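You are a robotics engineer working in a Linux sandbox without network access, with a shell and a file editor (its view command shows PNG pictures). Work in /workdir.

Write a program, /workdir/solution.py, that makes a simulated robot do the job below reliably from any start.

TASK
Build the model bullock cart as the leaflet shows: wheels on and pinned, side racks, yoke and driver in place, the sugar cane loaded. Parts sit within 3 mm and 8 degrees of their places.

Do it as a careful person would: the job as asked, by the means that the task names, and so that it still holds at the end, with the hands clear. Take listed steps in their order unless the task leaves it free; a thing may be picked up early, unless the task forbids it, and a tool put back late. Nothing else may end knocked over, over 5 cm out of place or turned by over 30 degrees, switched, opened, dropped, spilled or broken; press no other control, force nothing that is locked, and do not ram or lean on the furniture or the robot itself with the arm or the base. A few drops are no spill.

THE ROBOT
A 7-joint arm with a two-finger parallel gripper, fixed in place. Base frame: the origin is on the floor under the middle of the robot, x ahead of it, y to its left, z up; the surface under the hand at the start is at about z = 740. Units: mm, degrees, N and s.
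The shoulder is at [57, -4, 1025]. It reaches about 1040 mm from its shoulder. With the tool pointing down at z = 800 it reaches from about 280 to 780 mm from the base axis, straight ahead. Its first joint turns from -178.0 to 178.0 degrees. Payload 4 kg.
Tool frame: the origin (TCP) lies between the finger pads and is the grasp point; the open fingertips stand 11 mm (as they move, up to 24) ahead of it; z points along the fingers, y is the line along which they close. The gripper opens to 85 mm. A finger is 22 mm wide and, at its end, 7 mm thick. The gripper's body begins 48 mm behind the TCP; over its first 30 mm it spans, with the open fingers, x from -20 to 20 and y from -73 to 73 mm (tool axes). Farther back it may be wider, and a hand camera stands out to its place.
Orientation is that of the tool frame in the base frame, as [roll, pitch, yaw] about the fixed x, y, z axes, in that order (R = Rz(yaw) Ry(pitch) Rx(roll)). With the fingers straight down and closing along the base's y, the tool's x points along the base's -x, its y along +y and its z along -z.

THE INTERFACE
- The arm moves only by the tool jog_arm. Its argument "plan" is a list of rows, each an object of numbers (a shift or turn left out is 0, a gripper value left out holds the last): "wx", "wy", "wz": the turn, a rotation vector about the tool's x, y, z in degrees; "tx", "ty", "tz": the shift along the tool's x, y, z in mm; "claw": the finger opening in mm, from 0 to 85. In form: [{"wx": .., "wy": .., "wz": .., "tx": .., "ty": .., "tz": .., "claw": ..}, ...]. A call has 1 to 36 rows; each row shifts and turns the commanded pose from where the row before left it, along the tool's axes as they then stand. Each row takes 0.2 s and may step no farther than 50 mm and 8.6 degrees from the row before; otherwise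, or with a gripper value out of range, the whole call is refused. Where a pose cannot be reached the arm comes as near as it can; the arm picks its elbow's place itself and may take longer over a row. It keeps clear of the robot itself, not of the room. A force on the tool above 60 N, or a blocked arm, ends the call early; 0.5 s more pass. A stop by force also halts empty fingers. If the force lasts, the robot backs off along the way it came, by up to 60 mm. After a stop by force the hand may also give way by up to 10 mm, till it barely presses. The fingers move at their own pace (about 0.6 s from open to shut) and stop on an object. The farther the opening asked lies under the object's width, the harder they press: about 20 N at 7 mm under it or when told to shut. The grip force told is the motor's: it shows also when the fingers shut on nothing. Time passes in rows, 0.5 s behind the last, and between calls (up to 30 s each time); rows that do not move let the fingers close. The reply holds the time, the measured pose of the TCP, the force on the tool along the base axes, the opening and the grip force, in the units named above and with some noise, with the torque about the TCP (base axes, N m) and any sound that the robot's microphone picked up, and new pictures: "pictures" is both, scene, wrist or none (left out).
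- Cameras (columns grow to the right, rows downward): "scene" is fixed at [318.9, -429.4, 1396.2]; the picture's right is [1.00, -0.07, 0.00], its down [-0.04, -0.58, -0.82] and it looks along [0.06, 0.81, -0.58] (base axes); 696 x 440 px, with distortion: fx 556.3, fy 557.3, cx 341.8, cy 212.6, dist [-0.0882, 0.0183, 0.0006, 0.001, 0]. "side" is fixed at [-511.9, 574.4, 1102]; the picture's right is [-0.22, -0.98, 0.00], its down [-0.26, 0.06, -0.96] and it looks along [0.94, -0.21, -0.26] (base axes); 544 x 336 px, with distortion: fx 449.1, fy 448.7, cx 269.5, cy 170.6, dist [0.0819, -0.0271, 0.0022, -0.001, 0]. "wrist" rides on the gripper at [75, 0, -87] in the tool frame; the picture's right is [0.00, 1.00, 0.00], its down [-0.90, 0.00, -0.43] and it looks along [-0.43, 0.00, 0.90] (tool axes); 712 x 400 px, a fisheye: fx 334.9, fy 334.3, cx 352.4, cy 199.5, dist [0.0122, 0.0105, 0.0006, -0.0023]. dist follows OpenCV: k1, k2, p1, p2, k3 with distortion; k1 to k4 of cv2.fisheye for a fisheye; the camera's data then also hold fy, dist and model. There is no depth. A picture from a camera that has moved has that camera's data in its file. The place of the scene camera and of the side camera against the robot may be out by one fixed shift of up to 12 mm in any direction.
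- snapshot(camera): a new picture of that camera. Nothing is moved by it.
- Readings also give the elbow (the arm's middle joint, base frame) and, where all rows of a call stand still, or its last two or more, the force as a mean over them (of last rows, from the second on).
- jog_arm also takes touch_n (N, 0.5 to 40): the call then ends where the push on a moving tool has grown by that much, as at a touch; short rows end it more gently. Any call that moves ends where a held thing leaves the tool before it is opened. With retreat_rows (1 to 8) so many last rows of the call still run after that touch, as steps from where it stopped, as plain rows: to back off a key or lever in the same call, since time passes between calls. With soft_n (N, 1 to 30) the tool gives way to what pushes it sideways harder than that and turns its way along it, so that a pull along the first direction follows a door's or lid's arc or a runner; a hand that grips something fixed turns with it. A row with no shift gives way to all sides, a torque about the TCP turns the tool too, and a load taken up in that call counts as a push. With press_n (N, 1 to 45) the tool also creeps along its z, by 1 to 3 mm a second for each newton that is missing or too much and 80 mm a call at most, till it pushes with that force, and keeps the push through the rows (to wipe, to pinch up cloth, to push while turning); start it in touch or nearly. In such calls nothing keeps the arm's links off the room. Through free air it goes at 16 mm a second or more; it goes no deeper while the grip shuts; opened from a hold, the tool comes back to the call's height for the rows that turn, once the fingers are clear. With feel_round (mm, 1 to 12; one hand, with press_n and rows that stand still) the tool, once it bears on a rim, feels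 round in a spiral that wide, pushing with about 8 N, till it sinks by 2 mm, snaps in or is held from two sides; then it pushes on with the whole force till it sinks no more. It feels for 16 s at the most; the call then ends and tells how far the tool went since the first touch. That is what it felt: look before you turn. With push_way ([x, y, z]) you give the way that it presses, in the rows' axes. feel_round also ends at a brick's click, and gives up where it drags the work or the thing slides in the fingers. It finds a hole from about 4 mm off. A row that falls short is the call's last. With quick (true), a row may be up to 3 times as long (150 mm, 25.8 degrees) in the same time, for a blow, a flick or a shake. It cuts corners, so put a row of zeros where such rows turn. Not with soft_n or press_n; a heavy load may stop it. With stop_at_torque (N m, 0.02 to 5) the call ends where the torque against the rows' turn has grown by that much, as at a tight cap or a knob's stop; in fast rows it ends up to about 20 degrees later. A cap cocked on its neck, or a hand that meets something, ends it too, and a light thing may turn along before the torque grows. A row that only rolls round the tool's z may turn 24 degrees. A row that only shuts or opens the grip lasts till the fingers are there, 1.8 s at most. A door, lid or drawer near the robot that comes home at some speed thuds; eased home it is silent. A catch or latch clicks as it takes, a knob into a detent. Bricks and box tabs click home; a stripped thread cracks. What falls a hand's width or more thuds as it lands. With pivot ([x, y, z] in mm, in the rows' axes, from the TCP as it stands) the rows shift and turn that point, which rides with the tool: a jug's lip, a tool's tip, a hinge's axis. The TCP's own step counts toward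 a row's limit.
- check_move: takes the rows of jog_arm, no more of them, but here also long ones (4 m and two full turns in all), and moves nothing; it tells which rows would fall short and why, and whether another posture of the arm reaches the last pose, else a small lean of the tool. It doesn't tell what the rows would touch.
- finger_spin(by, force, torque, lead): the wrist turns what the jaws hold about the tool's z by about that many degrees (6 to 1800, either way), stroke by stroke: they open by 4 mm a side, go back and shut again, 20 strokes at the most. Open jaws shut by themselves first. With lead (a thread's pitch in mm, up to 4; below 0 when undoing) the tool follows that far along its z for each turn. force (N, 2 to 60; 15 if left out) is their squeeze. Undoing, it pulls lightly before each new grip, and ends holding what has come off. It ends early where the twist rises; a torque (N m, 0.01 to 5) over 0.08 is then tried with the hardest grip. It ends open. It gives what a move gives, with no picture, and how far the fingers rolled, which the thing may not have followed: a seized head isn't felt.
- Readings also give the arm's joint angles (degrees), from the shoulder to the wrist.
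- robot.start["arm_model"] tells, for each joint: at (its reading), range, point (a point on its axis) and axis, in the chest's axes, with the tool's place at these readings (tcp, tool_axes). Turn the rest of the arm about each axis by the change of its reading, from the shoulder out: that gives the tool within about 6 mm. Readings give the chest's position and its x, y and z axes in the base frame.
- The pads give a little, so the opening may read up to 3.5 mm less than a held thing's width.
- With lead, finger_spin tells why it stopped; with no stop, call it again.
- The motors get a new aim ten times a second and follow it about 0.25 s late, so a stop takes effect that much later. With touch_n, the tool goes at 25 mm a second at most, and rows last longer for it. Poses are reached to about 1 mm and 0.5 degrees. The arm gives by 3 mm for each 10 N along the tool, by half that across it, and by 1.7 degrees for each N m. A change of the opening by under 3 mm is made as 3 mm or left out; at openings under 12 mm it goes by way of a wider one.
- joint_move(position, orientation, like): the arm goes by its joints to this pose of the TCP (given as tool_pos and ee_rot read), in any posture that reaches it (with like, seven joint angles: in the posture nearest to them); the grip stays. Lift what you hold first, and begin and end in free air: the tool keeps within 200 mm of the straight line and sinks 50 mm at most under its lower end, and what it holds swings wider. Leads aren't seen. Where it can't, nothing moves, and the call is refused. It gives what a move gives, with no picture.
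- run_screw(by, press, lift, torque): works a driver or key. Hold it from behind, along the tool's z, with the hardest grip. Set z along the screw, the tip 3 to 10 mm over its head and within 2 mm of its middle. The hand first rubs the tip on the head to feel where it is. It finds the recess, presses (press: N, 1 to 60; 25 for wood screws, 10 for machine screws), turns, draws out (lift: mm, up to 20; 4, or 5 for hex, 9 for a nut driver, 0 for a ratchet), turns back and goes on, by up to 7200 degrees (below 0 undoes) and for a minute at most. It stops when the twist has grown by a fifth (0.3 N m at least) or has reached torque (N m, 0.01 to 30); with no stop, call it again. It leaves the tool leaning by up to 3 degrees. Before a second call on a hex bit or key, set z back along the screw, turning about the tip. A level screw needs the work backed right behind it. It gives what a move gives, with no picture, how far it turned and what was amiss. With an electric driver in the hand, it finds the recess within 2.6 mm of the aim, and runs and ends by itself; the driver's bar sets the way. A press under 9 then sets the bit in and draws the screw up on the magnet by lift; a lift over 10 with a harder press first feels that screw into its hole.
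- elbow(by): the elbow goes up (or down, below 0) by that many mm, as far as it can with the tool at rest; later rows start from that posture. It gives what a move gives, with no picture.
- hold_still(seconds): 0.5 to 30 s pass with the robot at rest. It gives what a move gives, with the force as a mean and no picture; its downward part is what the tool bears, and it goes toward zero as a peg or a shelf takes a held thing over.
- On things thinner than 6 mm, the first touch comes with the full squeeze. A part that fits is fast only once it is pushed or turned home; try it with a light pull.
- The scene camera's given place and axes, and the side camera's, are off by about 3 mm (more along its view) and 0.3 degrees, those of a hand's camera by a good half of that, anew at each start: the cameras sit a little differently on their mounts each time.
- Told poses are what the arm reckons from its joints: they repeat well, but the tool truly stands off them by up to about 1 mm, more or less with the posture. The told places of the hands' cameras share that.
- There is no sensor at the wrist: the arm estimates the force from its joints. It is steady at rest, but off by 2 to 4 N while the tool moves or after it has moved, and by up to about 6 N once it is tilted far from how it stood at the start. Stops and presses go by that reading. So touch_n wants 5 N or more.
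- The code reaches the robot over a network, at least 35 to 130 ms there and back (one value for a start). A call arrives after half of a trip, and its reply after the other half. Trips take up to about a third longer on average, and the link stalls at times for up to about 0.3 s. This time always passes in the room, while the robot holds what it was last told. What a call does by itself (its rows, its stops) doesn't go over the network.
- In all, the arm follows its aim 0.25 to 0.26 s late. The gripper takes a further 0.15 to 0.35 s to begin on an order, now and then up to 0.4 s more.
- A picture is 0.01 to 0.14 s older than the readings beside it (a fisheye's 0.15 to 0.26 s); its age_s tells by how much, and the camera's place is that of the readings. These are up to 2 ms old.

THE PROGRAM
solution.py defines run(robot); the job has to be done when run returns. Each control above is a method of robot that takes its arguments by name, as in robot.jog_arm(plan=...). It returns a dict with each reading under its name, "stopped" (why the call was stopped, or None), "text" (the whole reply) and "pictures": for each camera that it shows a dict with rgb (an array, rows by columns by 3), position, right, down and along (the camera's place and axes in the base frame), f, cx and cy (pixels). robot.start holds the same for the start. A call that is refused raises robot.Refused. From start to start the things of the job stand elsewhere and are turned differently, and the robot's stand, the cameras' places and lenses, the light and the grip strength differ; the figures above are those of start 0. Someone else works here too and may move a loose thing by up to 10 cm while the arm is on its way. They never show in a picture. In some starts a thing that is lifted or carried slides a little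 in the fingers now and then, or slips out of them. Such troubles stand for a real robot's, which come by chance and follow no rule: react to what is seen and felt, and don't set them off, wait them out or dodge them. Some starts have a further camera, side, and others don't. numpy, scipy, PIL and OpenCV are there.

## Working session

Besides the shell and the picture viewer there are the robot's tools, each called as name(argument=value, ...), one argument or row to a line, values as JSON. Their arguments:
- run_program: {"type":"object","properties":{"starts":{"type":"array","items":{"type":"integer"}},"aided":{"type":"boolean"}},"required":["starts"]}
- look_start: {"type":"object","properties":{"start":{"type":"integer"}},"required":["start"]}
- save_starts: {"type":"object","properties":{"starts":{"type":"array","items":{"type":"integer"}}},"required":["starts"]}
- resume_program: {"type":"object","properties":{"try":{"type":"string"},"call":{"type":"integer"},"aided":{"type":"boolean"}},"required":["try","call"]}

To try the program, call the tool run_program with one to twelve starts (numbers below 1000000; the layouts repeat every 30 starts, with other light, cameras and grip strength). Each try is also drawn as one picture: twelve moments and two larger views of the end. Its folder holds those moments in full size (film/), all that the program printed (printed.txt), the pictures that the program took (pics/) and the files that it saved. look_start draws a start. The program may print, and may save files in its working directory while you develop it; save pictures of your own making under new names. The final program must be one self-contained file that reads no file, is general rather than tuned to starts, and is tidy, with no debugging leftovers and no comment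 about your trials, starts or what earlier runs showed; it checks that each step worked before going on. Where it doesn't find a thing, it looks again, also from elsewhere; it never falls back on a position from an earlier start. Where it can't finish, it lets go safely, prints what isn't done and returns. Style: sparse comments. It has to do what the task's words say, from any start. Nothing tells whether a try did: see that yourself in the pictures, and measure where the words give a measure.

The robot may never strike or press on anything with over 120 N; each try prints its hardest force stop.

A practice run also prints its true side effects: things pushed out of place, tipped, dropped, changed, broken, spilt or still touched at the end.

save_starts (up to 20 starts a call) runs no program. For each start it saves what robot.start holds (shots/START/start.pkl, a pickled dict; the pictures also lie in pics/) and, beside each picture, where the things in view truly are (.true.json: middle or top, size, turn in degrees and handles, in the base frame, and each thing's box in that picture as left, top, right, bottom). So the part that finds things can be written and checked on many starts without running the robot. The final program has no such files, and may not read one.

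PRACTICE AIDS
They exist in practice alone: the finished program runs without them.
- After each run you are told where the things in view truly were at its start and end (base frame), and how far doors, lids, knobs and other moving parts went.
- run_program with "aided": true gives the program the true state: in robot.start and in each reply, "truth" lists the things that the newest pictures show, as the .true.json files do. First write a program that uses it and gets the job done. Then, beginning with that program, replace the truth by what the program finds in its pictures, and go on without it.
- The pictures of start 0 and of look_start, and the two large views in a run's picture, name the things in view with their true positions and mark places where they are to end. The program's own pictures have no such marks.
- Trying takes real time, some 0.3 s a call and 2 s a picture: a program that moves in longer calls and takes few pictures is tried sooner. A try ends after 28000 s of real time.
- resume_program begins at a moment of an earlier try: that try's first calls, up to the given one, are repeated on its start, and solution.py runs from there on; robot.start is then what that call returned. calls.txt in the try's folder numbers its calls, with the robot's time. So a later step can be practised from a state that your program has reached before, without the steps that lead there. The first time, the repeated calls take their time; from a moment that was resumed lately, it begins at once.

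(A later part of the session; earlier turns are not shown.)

View /workdir/runs/019_start309/film.png

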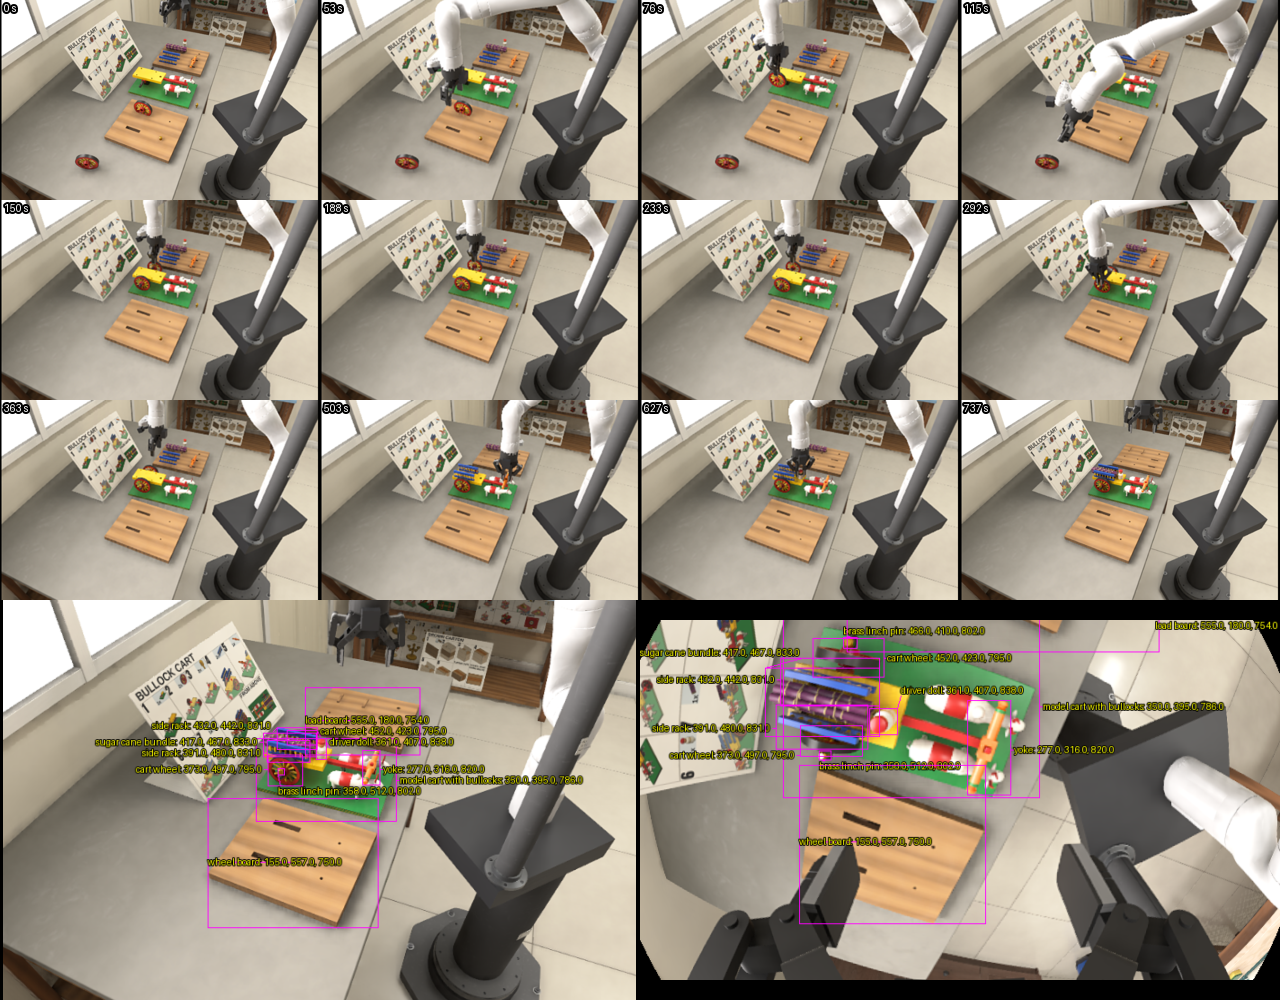

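View /workdir/runs/019_start301/film.png

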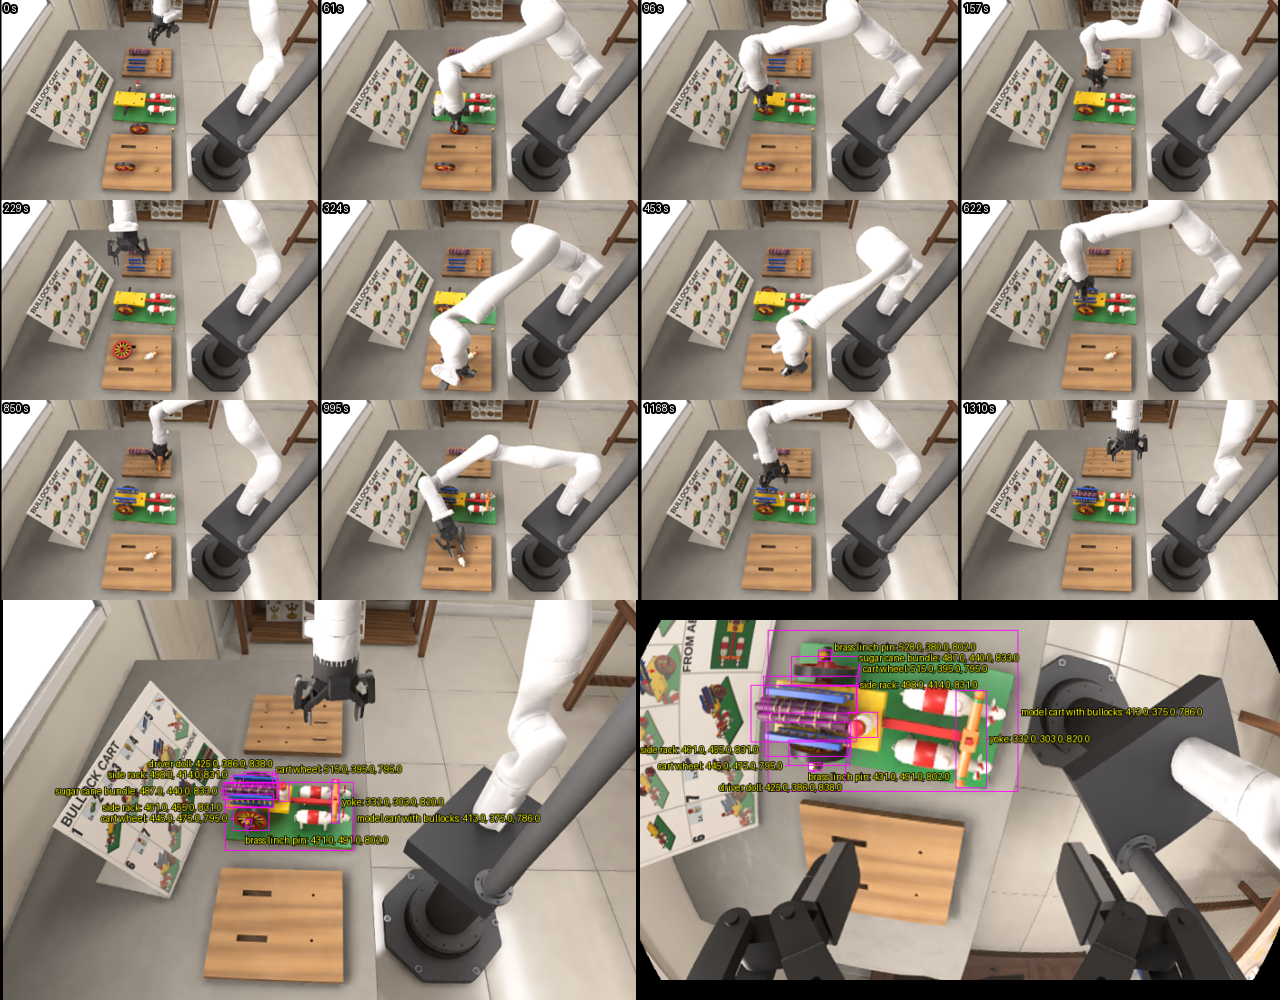

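run_program(
  starts=[313,314,315,316,317,318,319,320,321,322,323,324],
)

```text
start 313: the program ran to its end; ended at 905 s after 488 calls; force stops 0; side effects: none; picture: runs/020_start313/film.png
truly, at the start (base frame, mm): model cart with bullocks middle [474.0, 393.0, 786.0], turned -50.0 degrees; cart wheel middle [169.0, 824.0, 782.0], turned 151.0 degrees; brass linch pin middle [177.0, 594.0, 760.0], turned -45.0 degrees; cart wheel middle [231.0, 436.0, 782.0], turned -133.0 degrees; brass linch pin middle [344.0, 446.0, 754.0], turned 152.0 degrees; side rack middle [671.0, 317.0, 773.0], turned -43.0 degrees; side rack middle [715.0, 276.0, 773.0], turned -43.0 degrees; yoke middle [616.0, 185.0, 774.0], turned -43.0 degrees; driver doll middle [482.0, 148.0, 770.0], turned -40.0 degrees; sugar cane bundle middle [774.0, 215.0, 780.0], turned -43.0 degrees
truly, at the end (base frame, mm): model cart with bullocks middle [474.0, 393.0, 786.0], turned -51.0 degrees; cart wheel middle [578.0, 408.0, 795.0], turned 129.0 degrees; brass linch pin middle [496.0, 507.0, 802.0], turned -64.0 degrees; cart wheel middle [509.0, 492.0, 795.0], turned 129.0 degrees; brass linch pin middle [590.0, 393.0, 802.0], turned -156.0 degrees; side rack middle [526.0, 471.0, 831.0], turned -51.0 degrees; side rack middle [562.0, 428.0, 831.0], turned -51.0 degrees; yoke middle [390.0, 324.0, 820.0], turned -50.0 degrees; driver doll middle [487.0, 403.0, 838.0], turned -51.0 degrees; sugar cane bundle middle [549.0, 455.0, 833.0], turned -51.0 degrees
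Trying again: the pin slipped out of the fingers
Trying again: the yoke slipped out of the fingers
The cart is built.

start 314: the program ran to its end; ended at 766 s after 383 calls; force stops 0; side effects: none; picture: runs/020_start314/film.png
truly, at the start (base frame, mm): model cart with bullocks middle [467.0, 354.0, 786.0], turned -45.0 degrees; cart wheel middle [266.0, 612.0, 788.0], turned -45.0 degrees; brass linch pin middle [177.0, 523.0, 760.0], turned -45.0 degrees; cart wheel middle [364.0, 444.0, 782.0], turned 174.0 degrees; brass linch pin middle [149.0, 752.0, 754.0], turned 133.0 degrees; side rack middle [677.0, 234.0, 773.0], turned -43.0 degrees; side rack middle [721.0, 194.0, 773.0], turned -43.0 degrees; yoke middle [622.0, 101.0, 774.0], turned -43.0 degrees; driver doll middle [652.0, 371.0, 770.0], turned -46.0 degrees; sugar cane bundle middle [780.0, 133.0, 780.0], turned -43.0 degrees; load board middle [699.0, 133.0, 754.0], turned -43.0 degrees; bullock cart leaflet middle [698.0, 542.0, 873.0], turned -51.0 degrees
truly, at the end (base frame, mm): model cart with bullocks middle [467.0, 354.0, 786.0], turned -45.0 degrees; cart wheel middle [492.0, 455.0, 795.0], turned -45.0 degrees; brass linch pin middle [583.0, 365.0, 802.0], turned -26.0 degrees; cart wheel middle [568.0, 379.0, 795.0], turned 135.0 degrees; brass linch pin middle [479.0, 470.0, 802.0], turned -35.0 degrees; side rack middle [551.0, 397.0, 831.0], turned -45.0 degrees; side rack middle [511.0, 437.0, 831.0], turned -45.0 degrees; yoke middle [389.0, 277.0, 820.0], turned -45.0 degrees; driver doll middle [477.0, 365.0, 838.0], turned -44.0 degrees; sugar cane bundle middle [535.0, 423.0, 833.0], turned 135.0 degrees; wheel board middle [258.0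, 548.0, 750.0], turned -45.0 degrees
The cart is built.

start 315: the program ran to its end; ended at 812 s after 431 calls; force stops 0; side effects: none; picture: runs/020_start315/film.png
truly, at the start (base frame, mm): model cart with bullocks middle [448.0, 289.0, 786.0], turned -55.0 degrees; cart wheel middle [230.0, 577.0, 788.0], turned -45.0 degrees; brass linch pin middle [141.0, 488.0, 760.0], turned -45.0 degrees; cart wheel middle [409.0, 464.0, 752.0], turned 39.0 degrees; brass linch pin middle [260.0, 331.0, 754.0], turned -102.0 degrees; side rack middle [608.0, 212.0, 773.0], turned -45.0 degrees; side rack middle [651.0, 170.0, 773.0], turned -45.0 degrees; yoke middle [548.0, 81.0, 774.0], turned -45.0 degrees; driver doll middle [693.0, -50.0, 770.0], turned 13.0 degrees; sugar cane bundle middle [707.0, 106.0, 780.0], turned -45.0 degrees; load board middle [626.0, 110.0, 754.0], turned -45.0 degrees
truly, at the end (base frame, mm): model cart with bullocks middle [423.0, 290.0, 786.0], turned -55.0 degrees; cart wheel middle [465.0, 386.0, 795.0], turned -55.0 degrees; brass linch pin middle [454.0, 403.0, 802.0], turned 171.0 degrees; cart wheel middle [527.0, 298.0, 795.0], turned -55.0 degrees; brass linch pin middle [538.0, 282.0, 802.0], turned 56.0 degrees; side rack middle [480.0, 364.0, 831.0], turned -55.0 degrees; side rack middle [512.0, 319.0, 831.0], turned -55.0 degrees; yoke middle [335.0, 227.0, 820.0], turned 126.0 degrees; driver doll middle [435.0, 299.0, 838.0], turned -55.0 degrees; sugar cane bundle middle [502.0, 347.0, 833.0], turned -55.0 degrees; load board middle [626.0, 110.0, 754.0], turned -45.0 degrees; wheel board middle [223.0, 513.0, 750.0], turned -45.0 degrees
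The cart is built.

start 316: the program ran to its end; ended at 700 s after 397 calls; force stops 0; side effects: none; picture: runs/020_start316/film.png
truly, at the start (base frame, mm): model cart with bullocks middle [438.0, 417.0, 786.0], turned -43.0 degrees; cart wheel middle [288.0, 503.0, 782.0], turned -1.0 degrees; brass linch pin middle [130.0, 618.0, 760.0], turned -42.0 degrees; cart wheel middle [330.0, 883.0, 782.0], turned 180.0 degrees; brass linch pin middle [409.0, 568.0, 754.0], turned 13.0 degrees; side rack middle [607.0, 337.0, 773.0], turned -45.0 degrees; side rack middle [649.0, 295.0, 773.0], turned -45.0 degrees; yoke middle [547.0, 206.0, 774.0], turned -45.0 degrees; driver doll middle [730.0, 120.0, 770.0], turned 124.0 degrees; sugar cane bundle middle [706.0, 232.0, 780.0], turned -45.0 degrees; wheel board middle [210.0, 647.0, 750.0], turned -42.0 degrees; bullock cart leaflet middle [646.0, 652.0, 873.0], turned -34.0 degrees; load board middle [625.0, 235.0, 754.0], turned -45.0 degrees
truly, at the end (base frame, mm): model cart with bullocks middle [437.0, 417.0, 786.0], turned -43.0 degrees; cart wheel middle [459.0, 519.0, 795.0], turned -43.0 degrees; brass linch pin middle [553.0, 434.0, 802.0], turned 152.0 degrees; cart wheel middle [538.0, 447.0, 795.0], turned 137.0 degrees; brass linch pin middle [444.0, 534.0, 802.0], turned 21.0 degrees; side rack middle [519.0, 465.0, 831.0], turned -43.0 degrees; side rack middle [478.0, 503.0, 831.0], turned -42.0 degrees; yoke middle [364.0, 338.0, 820.0], turned -42.0 degrees; driver doll middle [448.0, 429.0, 838.0], turned -43.0 degrees; sugar cane bundle middle [504.0, 490.0, 833.0], turned -42.0 degrees; load board middle [625.0, 235.0, 754.0], turned -45.0 degrees
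The cart is built.

start 317: the program ran to its end; ended at 738 s after 388 calls; force stops 0; side effects: none; picture: runs/020_start317/film.png
truly, at the start (base frame, mm): model cart with bullocks middle [497.0, 364.0, 786.0], turned -46.0 degrees; cart wheel middle [313.0, 646.0, 788.0], turned -39.0 degrees; brass linch pin middle [234.0, 549.0, 760.0], turned -39.0 degrees; cart wheel middle [159.0, 462.0, 782.0], turned 63.0 degrees; brass linch pin middle [559.0, 562.0, 754.0], turned -55.0 degrees; side rack middle [704.0, 248.0, 773.0], turned -48.0 degrees; side rack middle [744.0, 203.0, 773.0], turned -48.0 degrees; yoke middle [637.0, 121.0, 774.0], turned -48.0 degrees; driver doll middle [523.0, 124.0, 770.0], turned 12.0 degrees; sugar cane bundle middle [797.0, 136.0, 780.0], turned -48.0 degrees
truly, at the end (base frame, mm): model cart with bullocks middle [497.0, 365.0, 786.0], turned -46.0 degrees; cart wheel middle [599.0, 389.0, 795.0], turned -46.0 degrees; brass linch pin middle [510.0, 481.0, 802.0], turned -137.0 degrees; cart wheel middle [524.0, 466.0, 795.0], turned -46.0 degrees; brass linch pin middle [613.0, 374.0, 802.0], turned 77.0 degrees; side rack middle [580.0, 408.0, 831.0], turned -46.0 degrees; side rack middle [542.0, 448.0, 831.0], turned -46.0 degrees; yoke middle [420.0, 289.0, 820.0], turned 134.0 degrees; driver doll middle [508.0, 377.0, 838.0], turned -45.0 degrees; sugar cane bundle middle [567.0, 433.0, 833.0], turned -46.0 degrees
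The cart is built.

start 318: the program ran to its end; ended at 712 s after 376 calls; force stops 0; side effects: none; picture: runs/020_start318/film.png
truly, at the start (base frame, mm): model cart with bullocks middle [390.0, 400.0, 786.0], turned -39.0 degrees; cart wheel middle [11.0, 713.0, 782.0], turned -69.0 degrees; brass linch pin middle [106.0, 594.0, 760.0], turned -45.0 degrees; cart wheel middle [266.0, 612.0, 788.0], turned -45.0 degrees; brass linch pin middle [361.0, 700.0, 754.0], turned 128.0 degrees; side rack middle [587.0, 320.0, 773.0], turned -50.0 degrees; side rack middle [626.0, 274.0, 773.0], turned -50.0 degrees; yoke middle [516.0, 194.0, 774.0], turned -50.0 degrees; driver doll middle [607.0, 21.0, 752.0], turned -139.0 degrees; sugar cane bundle middle [677.0, 206.0, 780.0], turned -50.0 degrees; load board middle [596.0, 216.0, 754.0], turned -50.0 degrees
truly, at the end (base frame, mm): model cart with bullocks middle [390.0, 400.0, 786.0], turned -38.0 degrees; cart wheel middle [488.0, 438.0, 795.0], turned 141.0 degrees; brass linch pin middle [504.0, 425.0, 802.0], turned -14.0 degrees; cart wheel middle [403.0, 505.0, 795.0], turned -38.0 degrees; brass linch pin middle [389.0, 517.0, 802.0], turned -33.0 degrees; side rack middle [468.0, 453.0, 831.0], turned -39.0 degrees; side rack middle [424.0, 488.0, 831.0], turned -39.0 degrees; yoke middle [323.0, 316.0, 820.0], turned -39.0 degrees; driver doll middle [400.0, 413.0, 838.0], turned -39.0 degrees; sugar cane bundle middle [451.0, 476.0, 833.0], turned -38.0 degrees; load board middle [596.0, 216.0, 754.0], turned -50.0 degrees
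The cart is built.

start 319: the program ran to its end; ended at 670 s after 371 calls; force stops 0; side effects: none; picture: runs/020_start319/film.png
truly, at the start (base frame, mm): model cart with bullocks middle [358.0, 446.0, 786.0], turned -46.0 degrees; cart wheel middle [136.0, 443.0, 782.0], turned 83.0 degrees; brass linch pin middle [73.0, 623.0, 760.0], turned -46.0 degrees; cart wheel middle [369.0, 653.0, 782.0], turned 134.0 degrees; brass linch pin middle [227.0, 500.0, 754.0], turned 17.0 degrees; side rack middle [562.0, 354.0, 773.0], turned -45.0 degrees; side rack middle [605.0, 312.0, 773.0], turned -45.0 degrees; yoke middle [502.0, 223.0, 774.0], turned -45.0 degrees; driver doll middle [426.0, 340.0, 770.0], turned -153.0 degrees; sugar cane bundle middle [661.0, 248.0, 780.0], turned -45.0 degrees; wheel board middle [155.0, 646.0, 750.0], turned -46.0 degrees
truly, at the end (base frame, mm): model cart with bullocks middle [357.0, 445.0, 786.0], turned -46.0 degrees; cart wheel middle [459.0, 471.0, 795.0], turned -46.0 degrees; brass linch pin middle [370.0, 561.0, 802.0], turned 171.0 degrees; cart wheel middle [384.0, 547.0, 795.0], turned 134.0 degrees; brass linch pin middle [474.0, 456.0, 802.0], turned 176.0 degrees; side rack middle [441.0, 488.0, 831.0], turned -46.0 degrees; side rack middle [402.0, 528.0, 831.0], turned -46.0 degrees; yoke middle [281.0, 370.0, 820.0], turned -46.0 degrees; driver doll middle [369.0, 457.0, 838.0], turned -46.0 degrees; sugar cane bundle middle [427.0, 515.0, 833.0], turned -46.0 degrees; load board middle [580.0, 252.0, 754.0], turned -45.0 degrees
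The cart is built.

start 320: the program ran to its end; ended at 880 s after 438 calls; force stops 0; side effects: none; picture: runs/020_start320/film.png
truly, at the start (base frame, mm): model cart with bullocks middle [467.0, 271.0, 786.0], turned -53.0 degrees; cart wheel middle [469.0, 467.0, 782.0], turned -45.0 degrees; brass linch pin middle [177.0, 453.0, 760.0], turned -45.0 degrees; cart wheel middle [203.0, 275.0, 782.0], turned 72.0 degrees; brass linch pin middle [435.0, 667.0, 754.0], turned 125.0 degrees; side rack middle [656.0, 164.0, 773.0], turned -50.0 degrees; side rack middle [694.0, 118.0, 773.0], turned -50.0 degrees; yoke middle [585.0, 39.0, 774.0], turned -50.0 degrees; driver doll middle [547.0, 157.0, 751.0], turned -153.0 degrees; sugar cane bundle middle [745.0, 50.0, 780.0], turned -50.0 degrees; load board middle [664.0, 61.0, 754.0], turned -50.0 degrees
truly, at the end (base frame, mm): model cart with bullocks middle [467.0, 271.0, 786.0], turned -53.0 degrees; cart wheel middle [571.0, 283.0, 795.0], turned -53.0 degrees; brass linch pin middle [583.0, 266.0, 802.0], turned -34.0 degrees; cart wheel middle [506.0, 369.0, 795.0], turned 127.0 degrees; brass linch pin middle [495.0, 384.0, 802.0], turned 75.0 degrees; side rack middle [555.0, 302.0, 831.0], turned -53.0 degrees; side rack middle [522.0, 348.0, 831.0], turned -53.0 degrees; yoke middle [380.0, 207.0, 820.0], turned -53.0 degrees; driver doll middle [479.0, 281.0, 838.0], turned -53.0 degrees; sugar cane bundle middle [545.0, 330.0, 833.0], turned 127.0 degrees; wheel board middle [258.0, 477.0, 750.0], turned -45.0 degrees
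Trying again: the cane isn't between the fingers
The cart is built.

start 321: the program ran to its end; ended at 946 s after 479 calls; force stops 0; side effects: none; picture: runs/020_start321/film.png
truly, at the start (base frame, mm): model cart with bullocks middle [517.0, 308.0, 786.0], turned -52.0 degrees; cart wheel middle [321.0, 308.0, 754.0], turned -52.0 degrees; brass linch pin middle [212.0, 488.0, 760.0], turned -45.0 degrees; cart wheel middle [467.0, 457.0, 752.0], turned 85.0 degrees; brass linch pin middle [211.0, 338.0, 754.0], turned -31.0 degrees; side rack middle [686.0, 210.0, 773.0], turned -40.0 degrees; side rack middle [732.0, 172.0, 773.0], turned -40.0 degrees; yoke middle [638.0, 74.0, 774.0], turned -40.0 degrees; driver doll middle [612.0, -33.0, 770.0], turned 127.0 degrees; sugar cane bundle middle [794.0, 113.0, 780.0], turned -40.0 degrees; wheel board middle [293.0, 513.0, 750.0], turned -45.0 degrees
truly, at the end (base frame, mm): model cart with bullocks middle [517.0, 308.0, 786.0], turned -52.0 degrees; cart wheel middle [621.0, 321.0, 795.0], turned -52.0 degrees; brass linch pin middle [634.0, 306.0, 802.0], turned 168.0 degrees; cart wheel middle [555.0, 406.0, 795.0], turned 128.0 degrees; brass linch pin middle [543.0, 422.0, 802.0], turned -51.0 degrees; side rack middle [606.0, 341.0, 831.0], turned -52.0 degrees; side rack middle [571.0, 385.0, 831.0], turned -52.0 degrees; yoke middle [433.0, 242.0, 820.0], turned 128.0 degrees; driver doll middle [531.0, 318.0, 838.0], turned -50.0 degrees; sugar cane bundle middle [594.0, 368.0, 833.0], turned -52.0 degrees; wheel board middle [293.0, 513.0, 750.0], turned -45.0 degrees
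The cart is built.

start 322: the program ran to its end; ended at 667 s after 362 calls; force stops 0; side effects: none; picture: runs/020_start322/film.png
truly, at the start (base frame, mm): model cart with bullocks middle [408.0, 361.0, 786.0], turned -44.0 degrees; cart wheel middle [230.0, 647.0, 788.0], turned -45.0 degrees; brass linch pin middle [141.0, 559.0, 760.0], turned -45.0 degrees; cart wheel middle [343.0, 498.0, 782.0], turned 130.0 degrees; brass linch pin middle [177.0, 388.0, 754.0], turned -128.0 degrees; side rack middle [598.0, 261.0, 773.0], turned -35.0 degrees; side rack middle [647.0, 226.0, 773.0], turned -35.0 degrees; yoke middle [561.0, 121.0, 774.0], turned -35.0 degrees; driver doll middle [404.0, 175.0, 770.0], turned -130.0 degrees; sugar cane bundle middle [714.0, 173.0, 780.0], turned -35.0 degrees; wheel board middle [223.0, 583.0, 750.0], turned -45.0 degrees
truly, at the end (base frame, mm): model cart with bullocks middle [408.0, 362.0, 786.0], turned -44.0 degrees; cart wheel middle [509.0, 388.0, 795.0], turned -44.0 degrees; brass linch pin middle [524.0, 375.0, 802.0], turned 59.0 degrees; cart wheel middle [432.0, 464.0, 795.0], turned 136.0 degrees; brass linch pin middle [418.0, 478.0, 802.0], turned 120.0 degrees; side rack middle [450.0, 446.0, 831.0], turned -44.0 degrees; side rack middle [491.0, 407.0, 831.0], turned -44.0 degrees; yoke middle [332.0, 284.0, 820.0], turned -44.0 degrees; driver doll middle [419.0, 373.0, 838.0], turned -44.0 degrees; sugar cane bundle middle [475.0, 431.0, 833.0], turned 136.0 degrees
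The cart is built.

start 323: the program ran to its end; ended at 673 s after 369 calls; force stops 0; side effects: none; picture: runs/020_start323/film.png
truly, at the start (base frame, mm): model cart with bullocks middle [384.0, 392.0, 786.0], turned -49.0 degrees; cart wheel middle [-4.0, 579.0, 782.0], turned 68.0 degrees; brass linch pin middle [106.0, 594.0, 760.0], turned -45.0 degrees; cart wheel middle [310.0, 513.0, 782.0], turned -52.0 degrees; brass linch pin middle [396.0, 627.0, 754.0], turned 136.0 degrees; side rack middle [573.0, 318.0, 773.0], turned -45.0 degrees; side rack middle [615.0, 276.0, 773.0], turned -45.0 degrees; yoke middle [513.0, 187.0, 774.0], turned -45.0 degrees; driver doll middle [670.0, 96.0, 770.0], turned 63.0 degrees; sugar cane bundle middle [672.0, 212.0, 780.0], turned -45.0 degrees; load board middle [590.0, 216.0, 754.0], turned -45.0 degrees
truly, at the end (base frame, mm): model cart with bullocks middle [384.0, 392.0, 786.0], turned -49.0 degrees; cart wheel middle [487.0, 412.0, 795.0], turned -49.0 degrees; brass linch pin middle [501.0, 396.0, 802.0], turned 82.0 degrees; cart wheel middle [416.0, 492.0, 795.0], turned -49.0 degrees; brass linch pin middle [403.0, 507.0, 802.0], turned 76.0 degrees; side rack middle [432.0, 473.0, 831.0], turned -49.0 degrees; side rack middle [470.0, 431.0, 831.0], turned -49.0 degrees; yoke middle [303.0, 322.0, 820.0], turned 131.0 degrees; driver doll middle [395.0, 403.0, 838.0], turned -49.0 degrees; sugar cane bundle middle [457.0, 458.0, 833.0], turned -49.0 degrees; load board middle [590.0, 216.0, 754.0], turned -45.0 degrees
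The cart is built.

start 324: the program ran to its end; ended at 793 s after 396 calls; force stops 0; side effects: none; picture: runs/020_start324/film.png
truly, at the start (base frame, mm): model cart with bullocks middle [421.0, 320.0, 786.0], turned -46.0 degrees; cart wheel middle [42.0, 667.0, 782.0], turned -162.0 degrees; brass linch pin middle [141.0, 488.0, 760.0], turned -45.0 degrees; cart wheel middle [328.0, 410.0, 782.0], turned -47.0 degrees; brass linch pin middle [390.0, 456.0, 754.0], turned -44.0 degrees; side rack middle [614.0, 192.0, 773.0], turned -47.0 degrees; side rack middle [655.0, 148.0, 773.0], turned -47.0 degrees; yoke middle [550.0, 63.0, 774.0], turned -47.0 degrees; driver doll middle [619.0, 315.0, 770.0], turned 59.0 degrees; sugar cane bundle middle [710.0, 82.0, 780.0], turned -47.0 degrees; wheel board middle [223.0, 513.0, 750.0], turned -45.0 degrees
truly, at the end (base frame, mm): model cart with bullocks middle [421.0, 320.0, 786.0], turned -46.0 degrees; cart wheel middle [448.0, 421.0, 795.0], turned 134.0 degrees; brass linch pin middle [435.0, 435.0, 802.0], turned -104.0 degrees; cart wheel middle [523.0, 344.0, 795.0], turned -46.0 degrees; brass linch pin middle [537.0, 329.0, 802.0], turned -73.0 degrees; side rack middle [465.0, 402.0, 831.0], turned -46.0 degrees; side rack middle [505.0, 363.0, 831.0], turned -46.0 degrees; yoke middle [344.0, 244.0, 820.0], turned 134.0 degrees; driver doll middle [432.0, 331.0, 838.0], turned -47.0 degrees; sugar cane bundle middle [491.0, 388.0, 833.0], turned 134.0 degrees; wheel board middle [223.0, 513.0, 750.0], turned -45.0 degrees
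The cart is built.
```

```bash
cd /workdir; cat > /tmp/r020.txt <<'E'
313: model cart with bullocks middle [474.0, 393.0, 786.0], turned -51.0 degrees; cart wheel middle [578.0, 408.0, 795.0], turned 129.0 degrees; brass linch pin middle [496.0, 507.0, 802.0], turned -64.0 degrees; cart wheel middle [509.0, 492.0, 795.0], turned 129.0 degrees; brass linch pin middle [590.0, 393.0, 802.0], turned -156.0 degrees; side rack middle [526.0, 471.0, 831.0], turned -51.0 degrees; side rack middle [562.0, 428.0, 831.0], turned -51.0 degrees; yoke middle [390.0, 324.0, 820.0], turned -50.0 degrees; driver doll middle [487.0, 403.0, 838.0], turned -51.0 degrees; sugar cane bundle middle [549.0, 455.0, 833.0], turned -51.0 degrees
314: model cart with bullocks middle [467.0, 354.0, 786.0], turned -45.0 degrees; cart wheel middle [492.0, 455.0, 795.0], turned -45.0 degrees; brass linch pin middle [583.0, 365.0, 802.0], turned -26.0 degrees; cart wheel middle [568.0, 379.0, 795.0], turned 135.0 degrees; brass linch pin middle [479.0, 470.0, 802.0], turned -35.0 degrees; side rack middle [551.0, 397.0, 831.0], turned -45.0 degrees; side rack middle [511.0, 437.0, 831.0], turned -45.0 degrees; yoke middle [389.0, 277.0, 820.0], turned -45.0 degrees; driver doll middle [477.0, 365.0, 838.0], turned -44.0 degrees; sugar cane bundle middle [535.0, 423.0, 833.0], turned 135.0 degrees
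315: model cart with bullocks middle [423.0, 290.0, 786.0], turned -55.0 degrees; cart wheel middle [465.0, 386.0, 795.0], turned -55.0 degrees; brass linch pin middle [454.0, 403.0, 802.0], turned 171.0 degrees; cart wheel middle [527.0, 298.0, 795.0], turned -55.0 degrees; brass linch pin middle [538.0, 282.0, 802.0], turned 56.0 degrees; side rack middle [480.0, 364.0, 831.0], turned -55.0 degrees; side rack middle [512.0, 319.0, 831.0], turned -55.0 degrees; yoke middle [335.0, 227.0, 820.0], turned 126.0 degrees; driver doll middle [435.0, 299.0, 838.0], turned -55.0 degrees; sugar cane bundle middle [502.0, 347.0, 833.0], turned -55.0 degrees
316: model cart with bullocks middle [437.0, 417.0, 786.0], turned -43.0 degrees; cart wheel middle [459.0, 519.0, 795.0], turned -43.0 degrees; brass linch pin middle [553.0, 434.0, 802.0], turned 152.0 degrees; cart wheel middle [538.0, 447.0, 795.0], turned 137.0 degrees; brass linch pin middle [444.0, 534.0, 802.0], turned 21.0 degrees; side rack middle [519.0, 465.0, 831.0], turned -43.0 degrees; side rack middle [478.0, 503.0, 831.0], turned -42.0 degrees; yoke middle [364.0, 338.0, 820.0], turned -42.0 degrees; driver doll middle [448.0, 429.0, 838.0], turned -43.0 degrees; sugar cane bundle middle [504.0, 490.0, 833.0], turned -42.0 degrees
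317: model cart with bullocks middle [497.0, 365.0, 786.0], turned -46.0 degrees; cart wheel middle [599.0, 389.0, 795.0], turned -46.0 degrees; brass linch pin middle [510.0, 481.0, 802.0], turned -137.0 degrees; cart wheel middle [524.0, 466.0, 795.0], turned -46.0 degrees; brass linch pin middle [613.0, 374.0, 802.0], turned 77.0 degrees; side rack middle [580.0, 408.0, 831.0], turned -46.0 degrees; side rack middle [542.0, 448.0, 831.0], turned -46.0 degrees; yoke middle [420.0, 289.0, 820.0], turned 134.0 degrees; driver doll middle [508.0, 377.0, 838.0], turned -45.0 degrees; sugar cane bundle middle [567.0, 433.0, 833.0], turned -46.0 degrees
318: model cart with bullocks middle [390.0, 400.0, 786.0], turned -38.0 degrees; cart wheel middle [488.0, 438.0, 795.0], turned 141.0 degrees; brass linch pin middle [504.0, 425.0, 802.0], turned -14.0 degrees; cart wheel middle [403.0, 505.0, 795.0], turned -38.0 degrees; brass linch pin middle [389.0, 517.0, 802.0], turned -33.0 degrees; side rack middle [468.0, 453.0, 831.0], turned -39.0 degrees; side rack middle [424.0, 488.0, 831.0], turned -39.0 degrees; yoke middle [323.0, 316.0, 820.0], turned -39.0 degrees; driver doll middle [400.0, 413.0, 838.0], turned -39.0 degrees; sugar cane bundle middle [451.0, 476.0, 833.0], turned -38.0 degrees
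319: model cart with bullocks middle [357.0, 445.0, 786.0], turned -46.0 degrees; cart wheel middle [459.0, 471.0, 795.0], turned -46.0 degrees; brass linch pin middle [370.0, 561.0, 802.0], turned 171.0 degrees; cart wheel middle [384.0, 547.0, 795.0], turned 134.0 degrees; brass linch pin middle [474.0, 456.0, 802.0], turned 176.0 degrees; side rack middle [441.0, 488.0, 831.0], turned -46.0 degrees; side rack middle [402.0, 528.0, 831.0], turned -46.0 degrees; yoke middle [281.0, 370.0, 820.0], turned -46.0 degrees; driver doll middle [369.0, 457.0, 838.0], turned -46.0 degrees; sugar cane bundle middle [427.0, 515.0, 833.0], turned -46.0 degrees
320: model cart with bullocks middle [467.0, 271.0, 786.0], turned -53.0 degrees; cart wheel middle [571.0, 283.0, 795.0], turned -53.0 degrees; brass linch pin middle [583.0, 266.0, 802.0], turned -34.0 degrees; cart wheel middle [506.0, 369.0, 795.0], turned 127.0 degrees; brass linch pin middle [495.0, 384.0, 802.0], turned 75.0 degrees; side rack middle [555.0, 302.0, 831.0], turned -53.0 degrees; side rack middle [522.0, 348.0, 831.0], turned -53.0 degrees; yoke middle [380.0, 207.0, 820.0], turned -53.0 degrees; driver doll middle [479.0, 281.0, 838.0], turned -53.0 degrees; sugar cane bundle middle [545.0, 330.0, 833.0], turned 127.0 degrees
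321: model cart with bullocks middle [517.0, 308.0, 786.0], turned -52.0 degrees; cart wheel middle [621.0, 321.0, 795.0], turned -52.0 degrees; brass linch pin middle [634.0, 306.0, 802.0], turned 168.0 degrees; cart wheel middle [555.0, 406.0, 795.0], turned 128.0 degrees; brass linch pin middle [543.0, 422.0, 802.0], turned -51.0 degrees; side rack middle [606.0, 341.0, 831.0], turned -52.0 degrees; side rack middle [571.0, 385.0, 831.0], turned -52.0 degrees; yoke middle [433.0, 242.0, 820.0], turned 128.0 degrees; driver doll middle [531.0, 318.0, 838.0], turned -50.0 degrees; sugar cane bundle middle [594.0, 368.0, 833.0], turned -52.0 degrees
322: model cart with bullocks middle [408.0, 362.0, 786.0], turned -44.0 degrees; cart wheel middle [509.0, 388.0, 795.0], turned -44.0 degrees; brass linch pin middle [524.0, 375.0, 802.0], turned 59.0 degrees; cart wheel middle [432.0, 464.0, 795.0], turned 136.0 degrees; brass linch pin middle [418.0, 478.0, 802.0], turned 120.0 degrees; side rack middle [450.0, 446.0, 831.0], turned -44.0 degrees; side rack middle [491.0, 407.0, 831.0], turned -44.0 degrees; yoke middle [332.0, 284.0, 820.0], turned -44.0 degrees; driver doll middle [419.0, 373.0, 838.0], turned -44.0 degrees; sugar cane bundle middle [475.0, 431.0, 833.0], turned 136.0 degrees
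323: model cart with bullocks middle [384.0, 392.0, 786.0], turned -49.0 degrees; cart wheel middle [487.0, 412.0, 795.0], turned -49.0 degrees; brass linch pin middle [501.0, 396.0, 802.0], turned 82.0 degrees; cart wheel middle [416.0, 492.0, 795.0], turned -49.0 degrees; brass linch pin middle [403.0, 507.0, 802.0], turned 76.0 degrees; side rack middle [432.0, 473.0, 831.0], turned -49.0 degrees; side rack middle [470.0, 431.0, 831.0], turned -49.0 degrees; yoke middle [303.0, 322.0, 820.0], turned 131.0 degrees; driver doll middle [395.0, 403.0, 838.0], turned -49.0 degrees; sugar cane bundle middle [457.0, 458.0, 833.0], turned -49.0 degrees
324: model cart with bullocks middle [421.0, 320.0, 786.0], turned -46.0 degrees; cart wheel middle [448.0, 421.0, 795.0], turned 134.0 degrees; brass linch pin middle [435.0, 435.0, 802.0], turned -104.0 degrees; cart wheel middle [523.0, 344.0, 795.0], turned -46.0 degrees; brass linch pin middle [537.0, 329.0, 802.0], turned -73.0 degrees; side rack middle [465.0, 402.0, 831.0], turned -46.0 degrees; side rack middle [505.0, 363.0, 831.0], turned -46.0 degrees; yoke middle [344.0, 244.0, 820.0], turned 134.0 degrees; driver doll middle [432.0, 331.0, 838.0], turned -47.0 degrees; sugar cane bundle middle [491.0, 388.0, 833.0], turned 134.0 degrees
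E
python dev/check.py /tmp/r020.txt
```

```text
313 OK  9 1.0 mm 1 deg | whe 1.0/0 whe 1.0/0 pin 0.6/0 pin 1.0/0 rac 0.5/0 rac 0.7/0 yok 0.3/1 dol 0.9/0 cane 0.6/0 [-0.6 -0.   0. ]
314 OK  9 1.3 mm 1 deg | whe 1.3/0 whe 1.3/0 pin 0.6/0 pin 0.7/0 rac 0.8/0 rac 0.1/0 yok 0.9/0 dol 1.1/1 cane 1.1/0 [-1.  -0.3  0. ]
315 OK  9 1.2 mm 1 deg | whe 1.1/0 whe 1.2/0 pin 0.9/0 pin 1.2/0 rac 0.8/0 rac 0.2/0 yok 1.0/1 dol 0.8/0 cane 0.8/0 [-0.8  0.3  0. ]
316 OK  9 2.0 mm 1 deg | whe 2.0/0 whe 1.0/0 pin 0.7/0 pin 0.3/0 rac 0.2/0 rac 0.3/1 yok 0.3/1 dol 0.6/0 cane 0.9/1 [-0.1  0.9  0. ]
317 OK  9 1.3 mm 1 deg | whe 1.0/0 whe 1.3/0 pin 0.5/0 pin 0.6/0 rac 0.9/0 rac 0.2/0 yok 1.0/0 dol 1.0/1 cane 0.3/0 [0.2 0.2 0. ]
318 OK  9 1.5 mm 1 deg | whe 1.5/-1 whe 1.2/0 pin 0.5/0 pin 1.1/0 rac 0.4/-1 rac 0.3/-1 yok 0.6/-1 dol 0.5/-1 cane 0.7/0 [ 0.6 -0.4  0. ]
319 OK  9 1.9 mm 0 deg | whe 1.9/0 whe 1.0/0 pin 0.5/0 pin 0.8/0 rac 0.5/0 rac 0.4/0 yok 1.1/0 dol 0.7/0 cane 1.4/0 [-1.1  0.9  0. ]
320 OK  9 1.8 mm 0 deg | whe 1.8/0 whe 1.1/0 pin 0.5/0 pin 0.9/0 rac 0.8/0 rac 0.4/0 yok 0.6/0 dol 0.6/0 cane 0.5/0 [-0.2  0.4  0. ]
321 OK  9 1.5 mm 2 deg | whe 1.5/0 whe 1.1/0 pin 1.0/0 pin 0.2/0 rac 0.6/0 rac 0.8/0 yok 0.9/0 dol 0.9/2 cane 0.6/0 [-0.1 -0.5  0. ]
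322 OK  9 1.3 mm 0 deg | whe 1.3/0 whe 1.1/0 pin 0.3/0 pin 0.7/0 rac 0.5/0 rac 0.3/0 yok 0.4/0 dol 0.6/0 cane 1.2/0 [-0.  -1.2  0. ]
323 OK  9 1.5 mm 0 deg | whe 1.5/0 whe 1.2/0 pin 0.6/0 pin 0.9/0 rac 1.0/0 rac 0.3/0 yok 1.2/0 dol 0.9/0 cane 1.2/0 [-1.   0.7  0. ]
324 OK  9 1.4 mm 1 deg | whe 1.1/0 whe 1.2/0 pin 1.4/0 pin 0.3/0 rac 1.1/0 rac 0.7/0 yok 0.8/0 dol 0.7/-1 cane 0.4/0 [-0.2  0.4  0. ]
```

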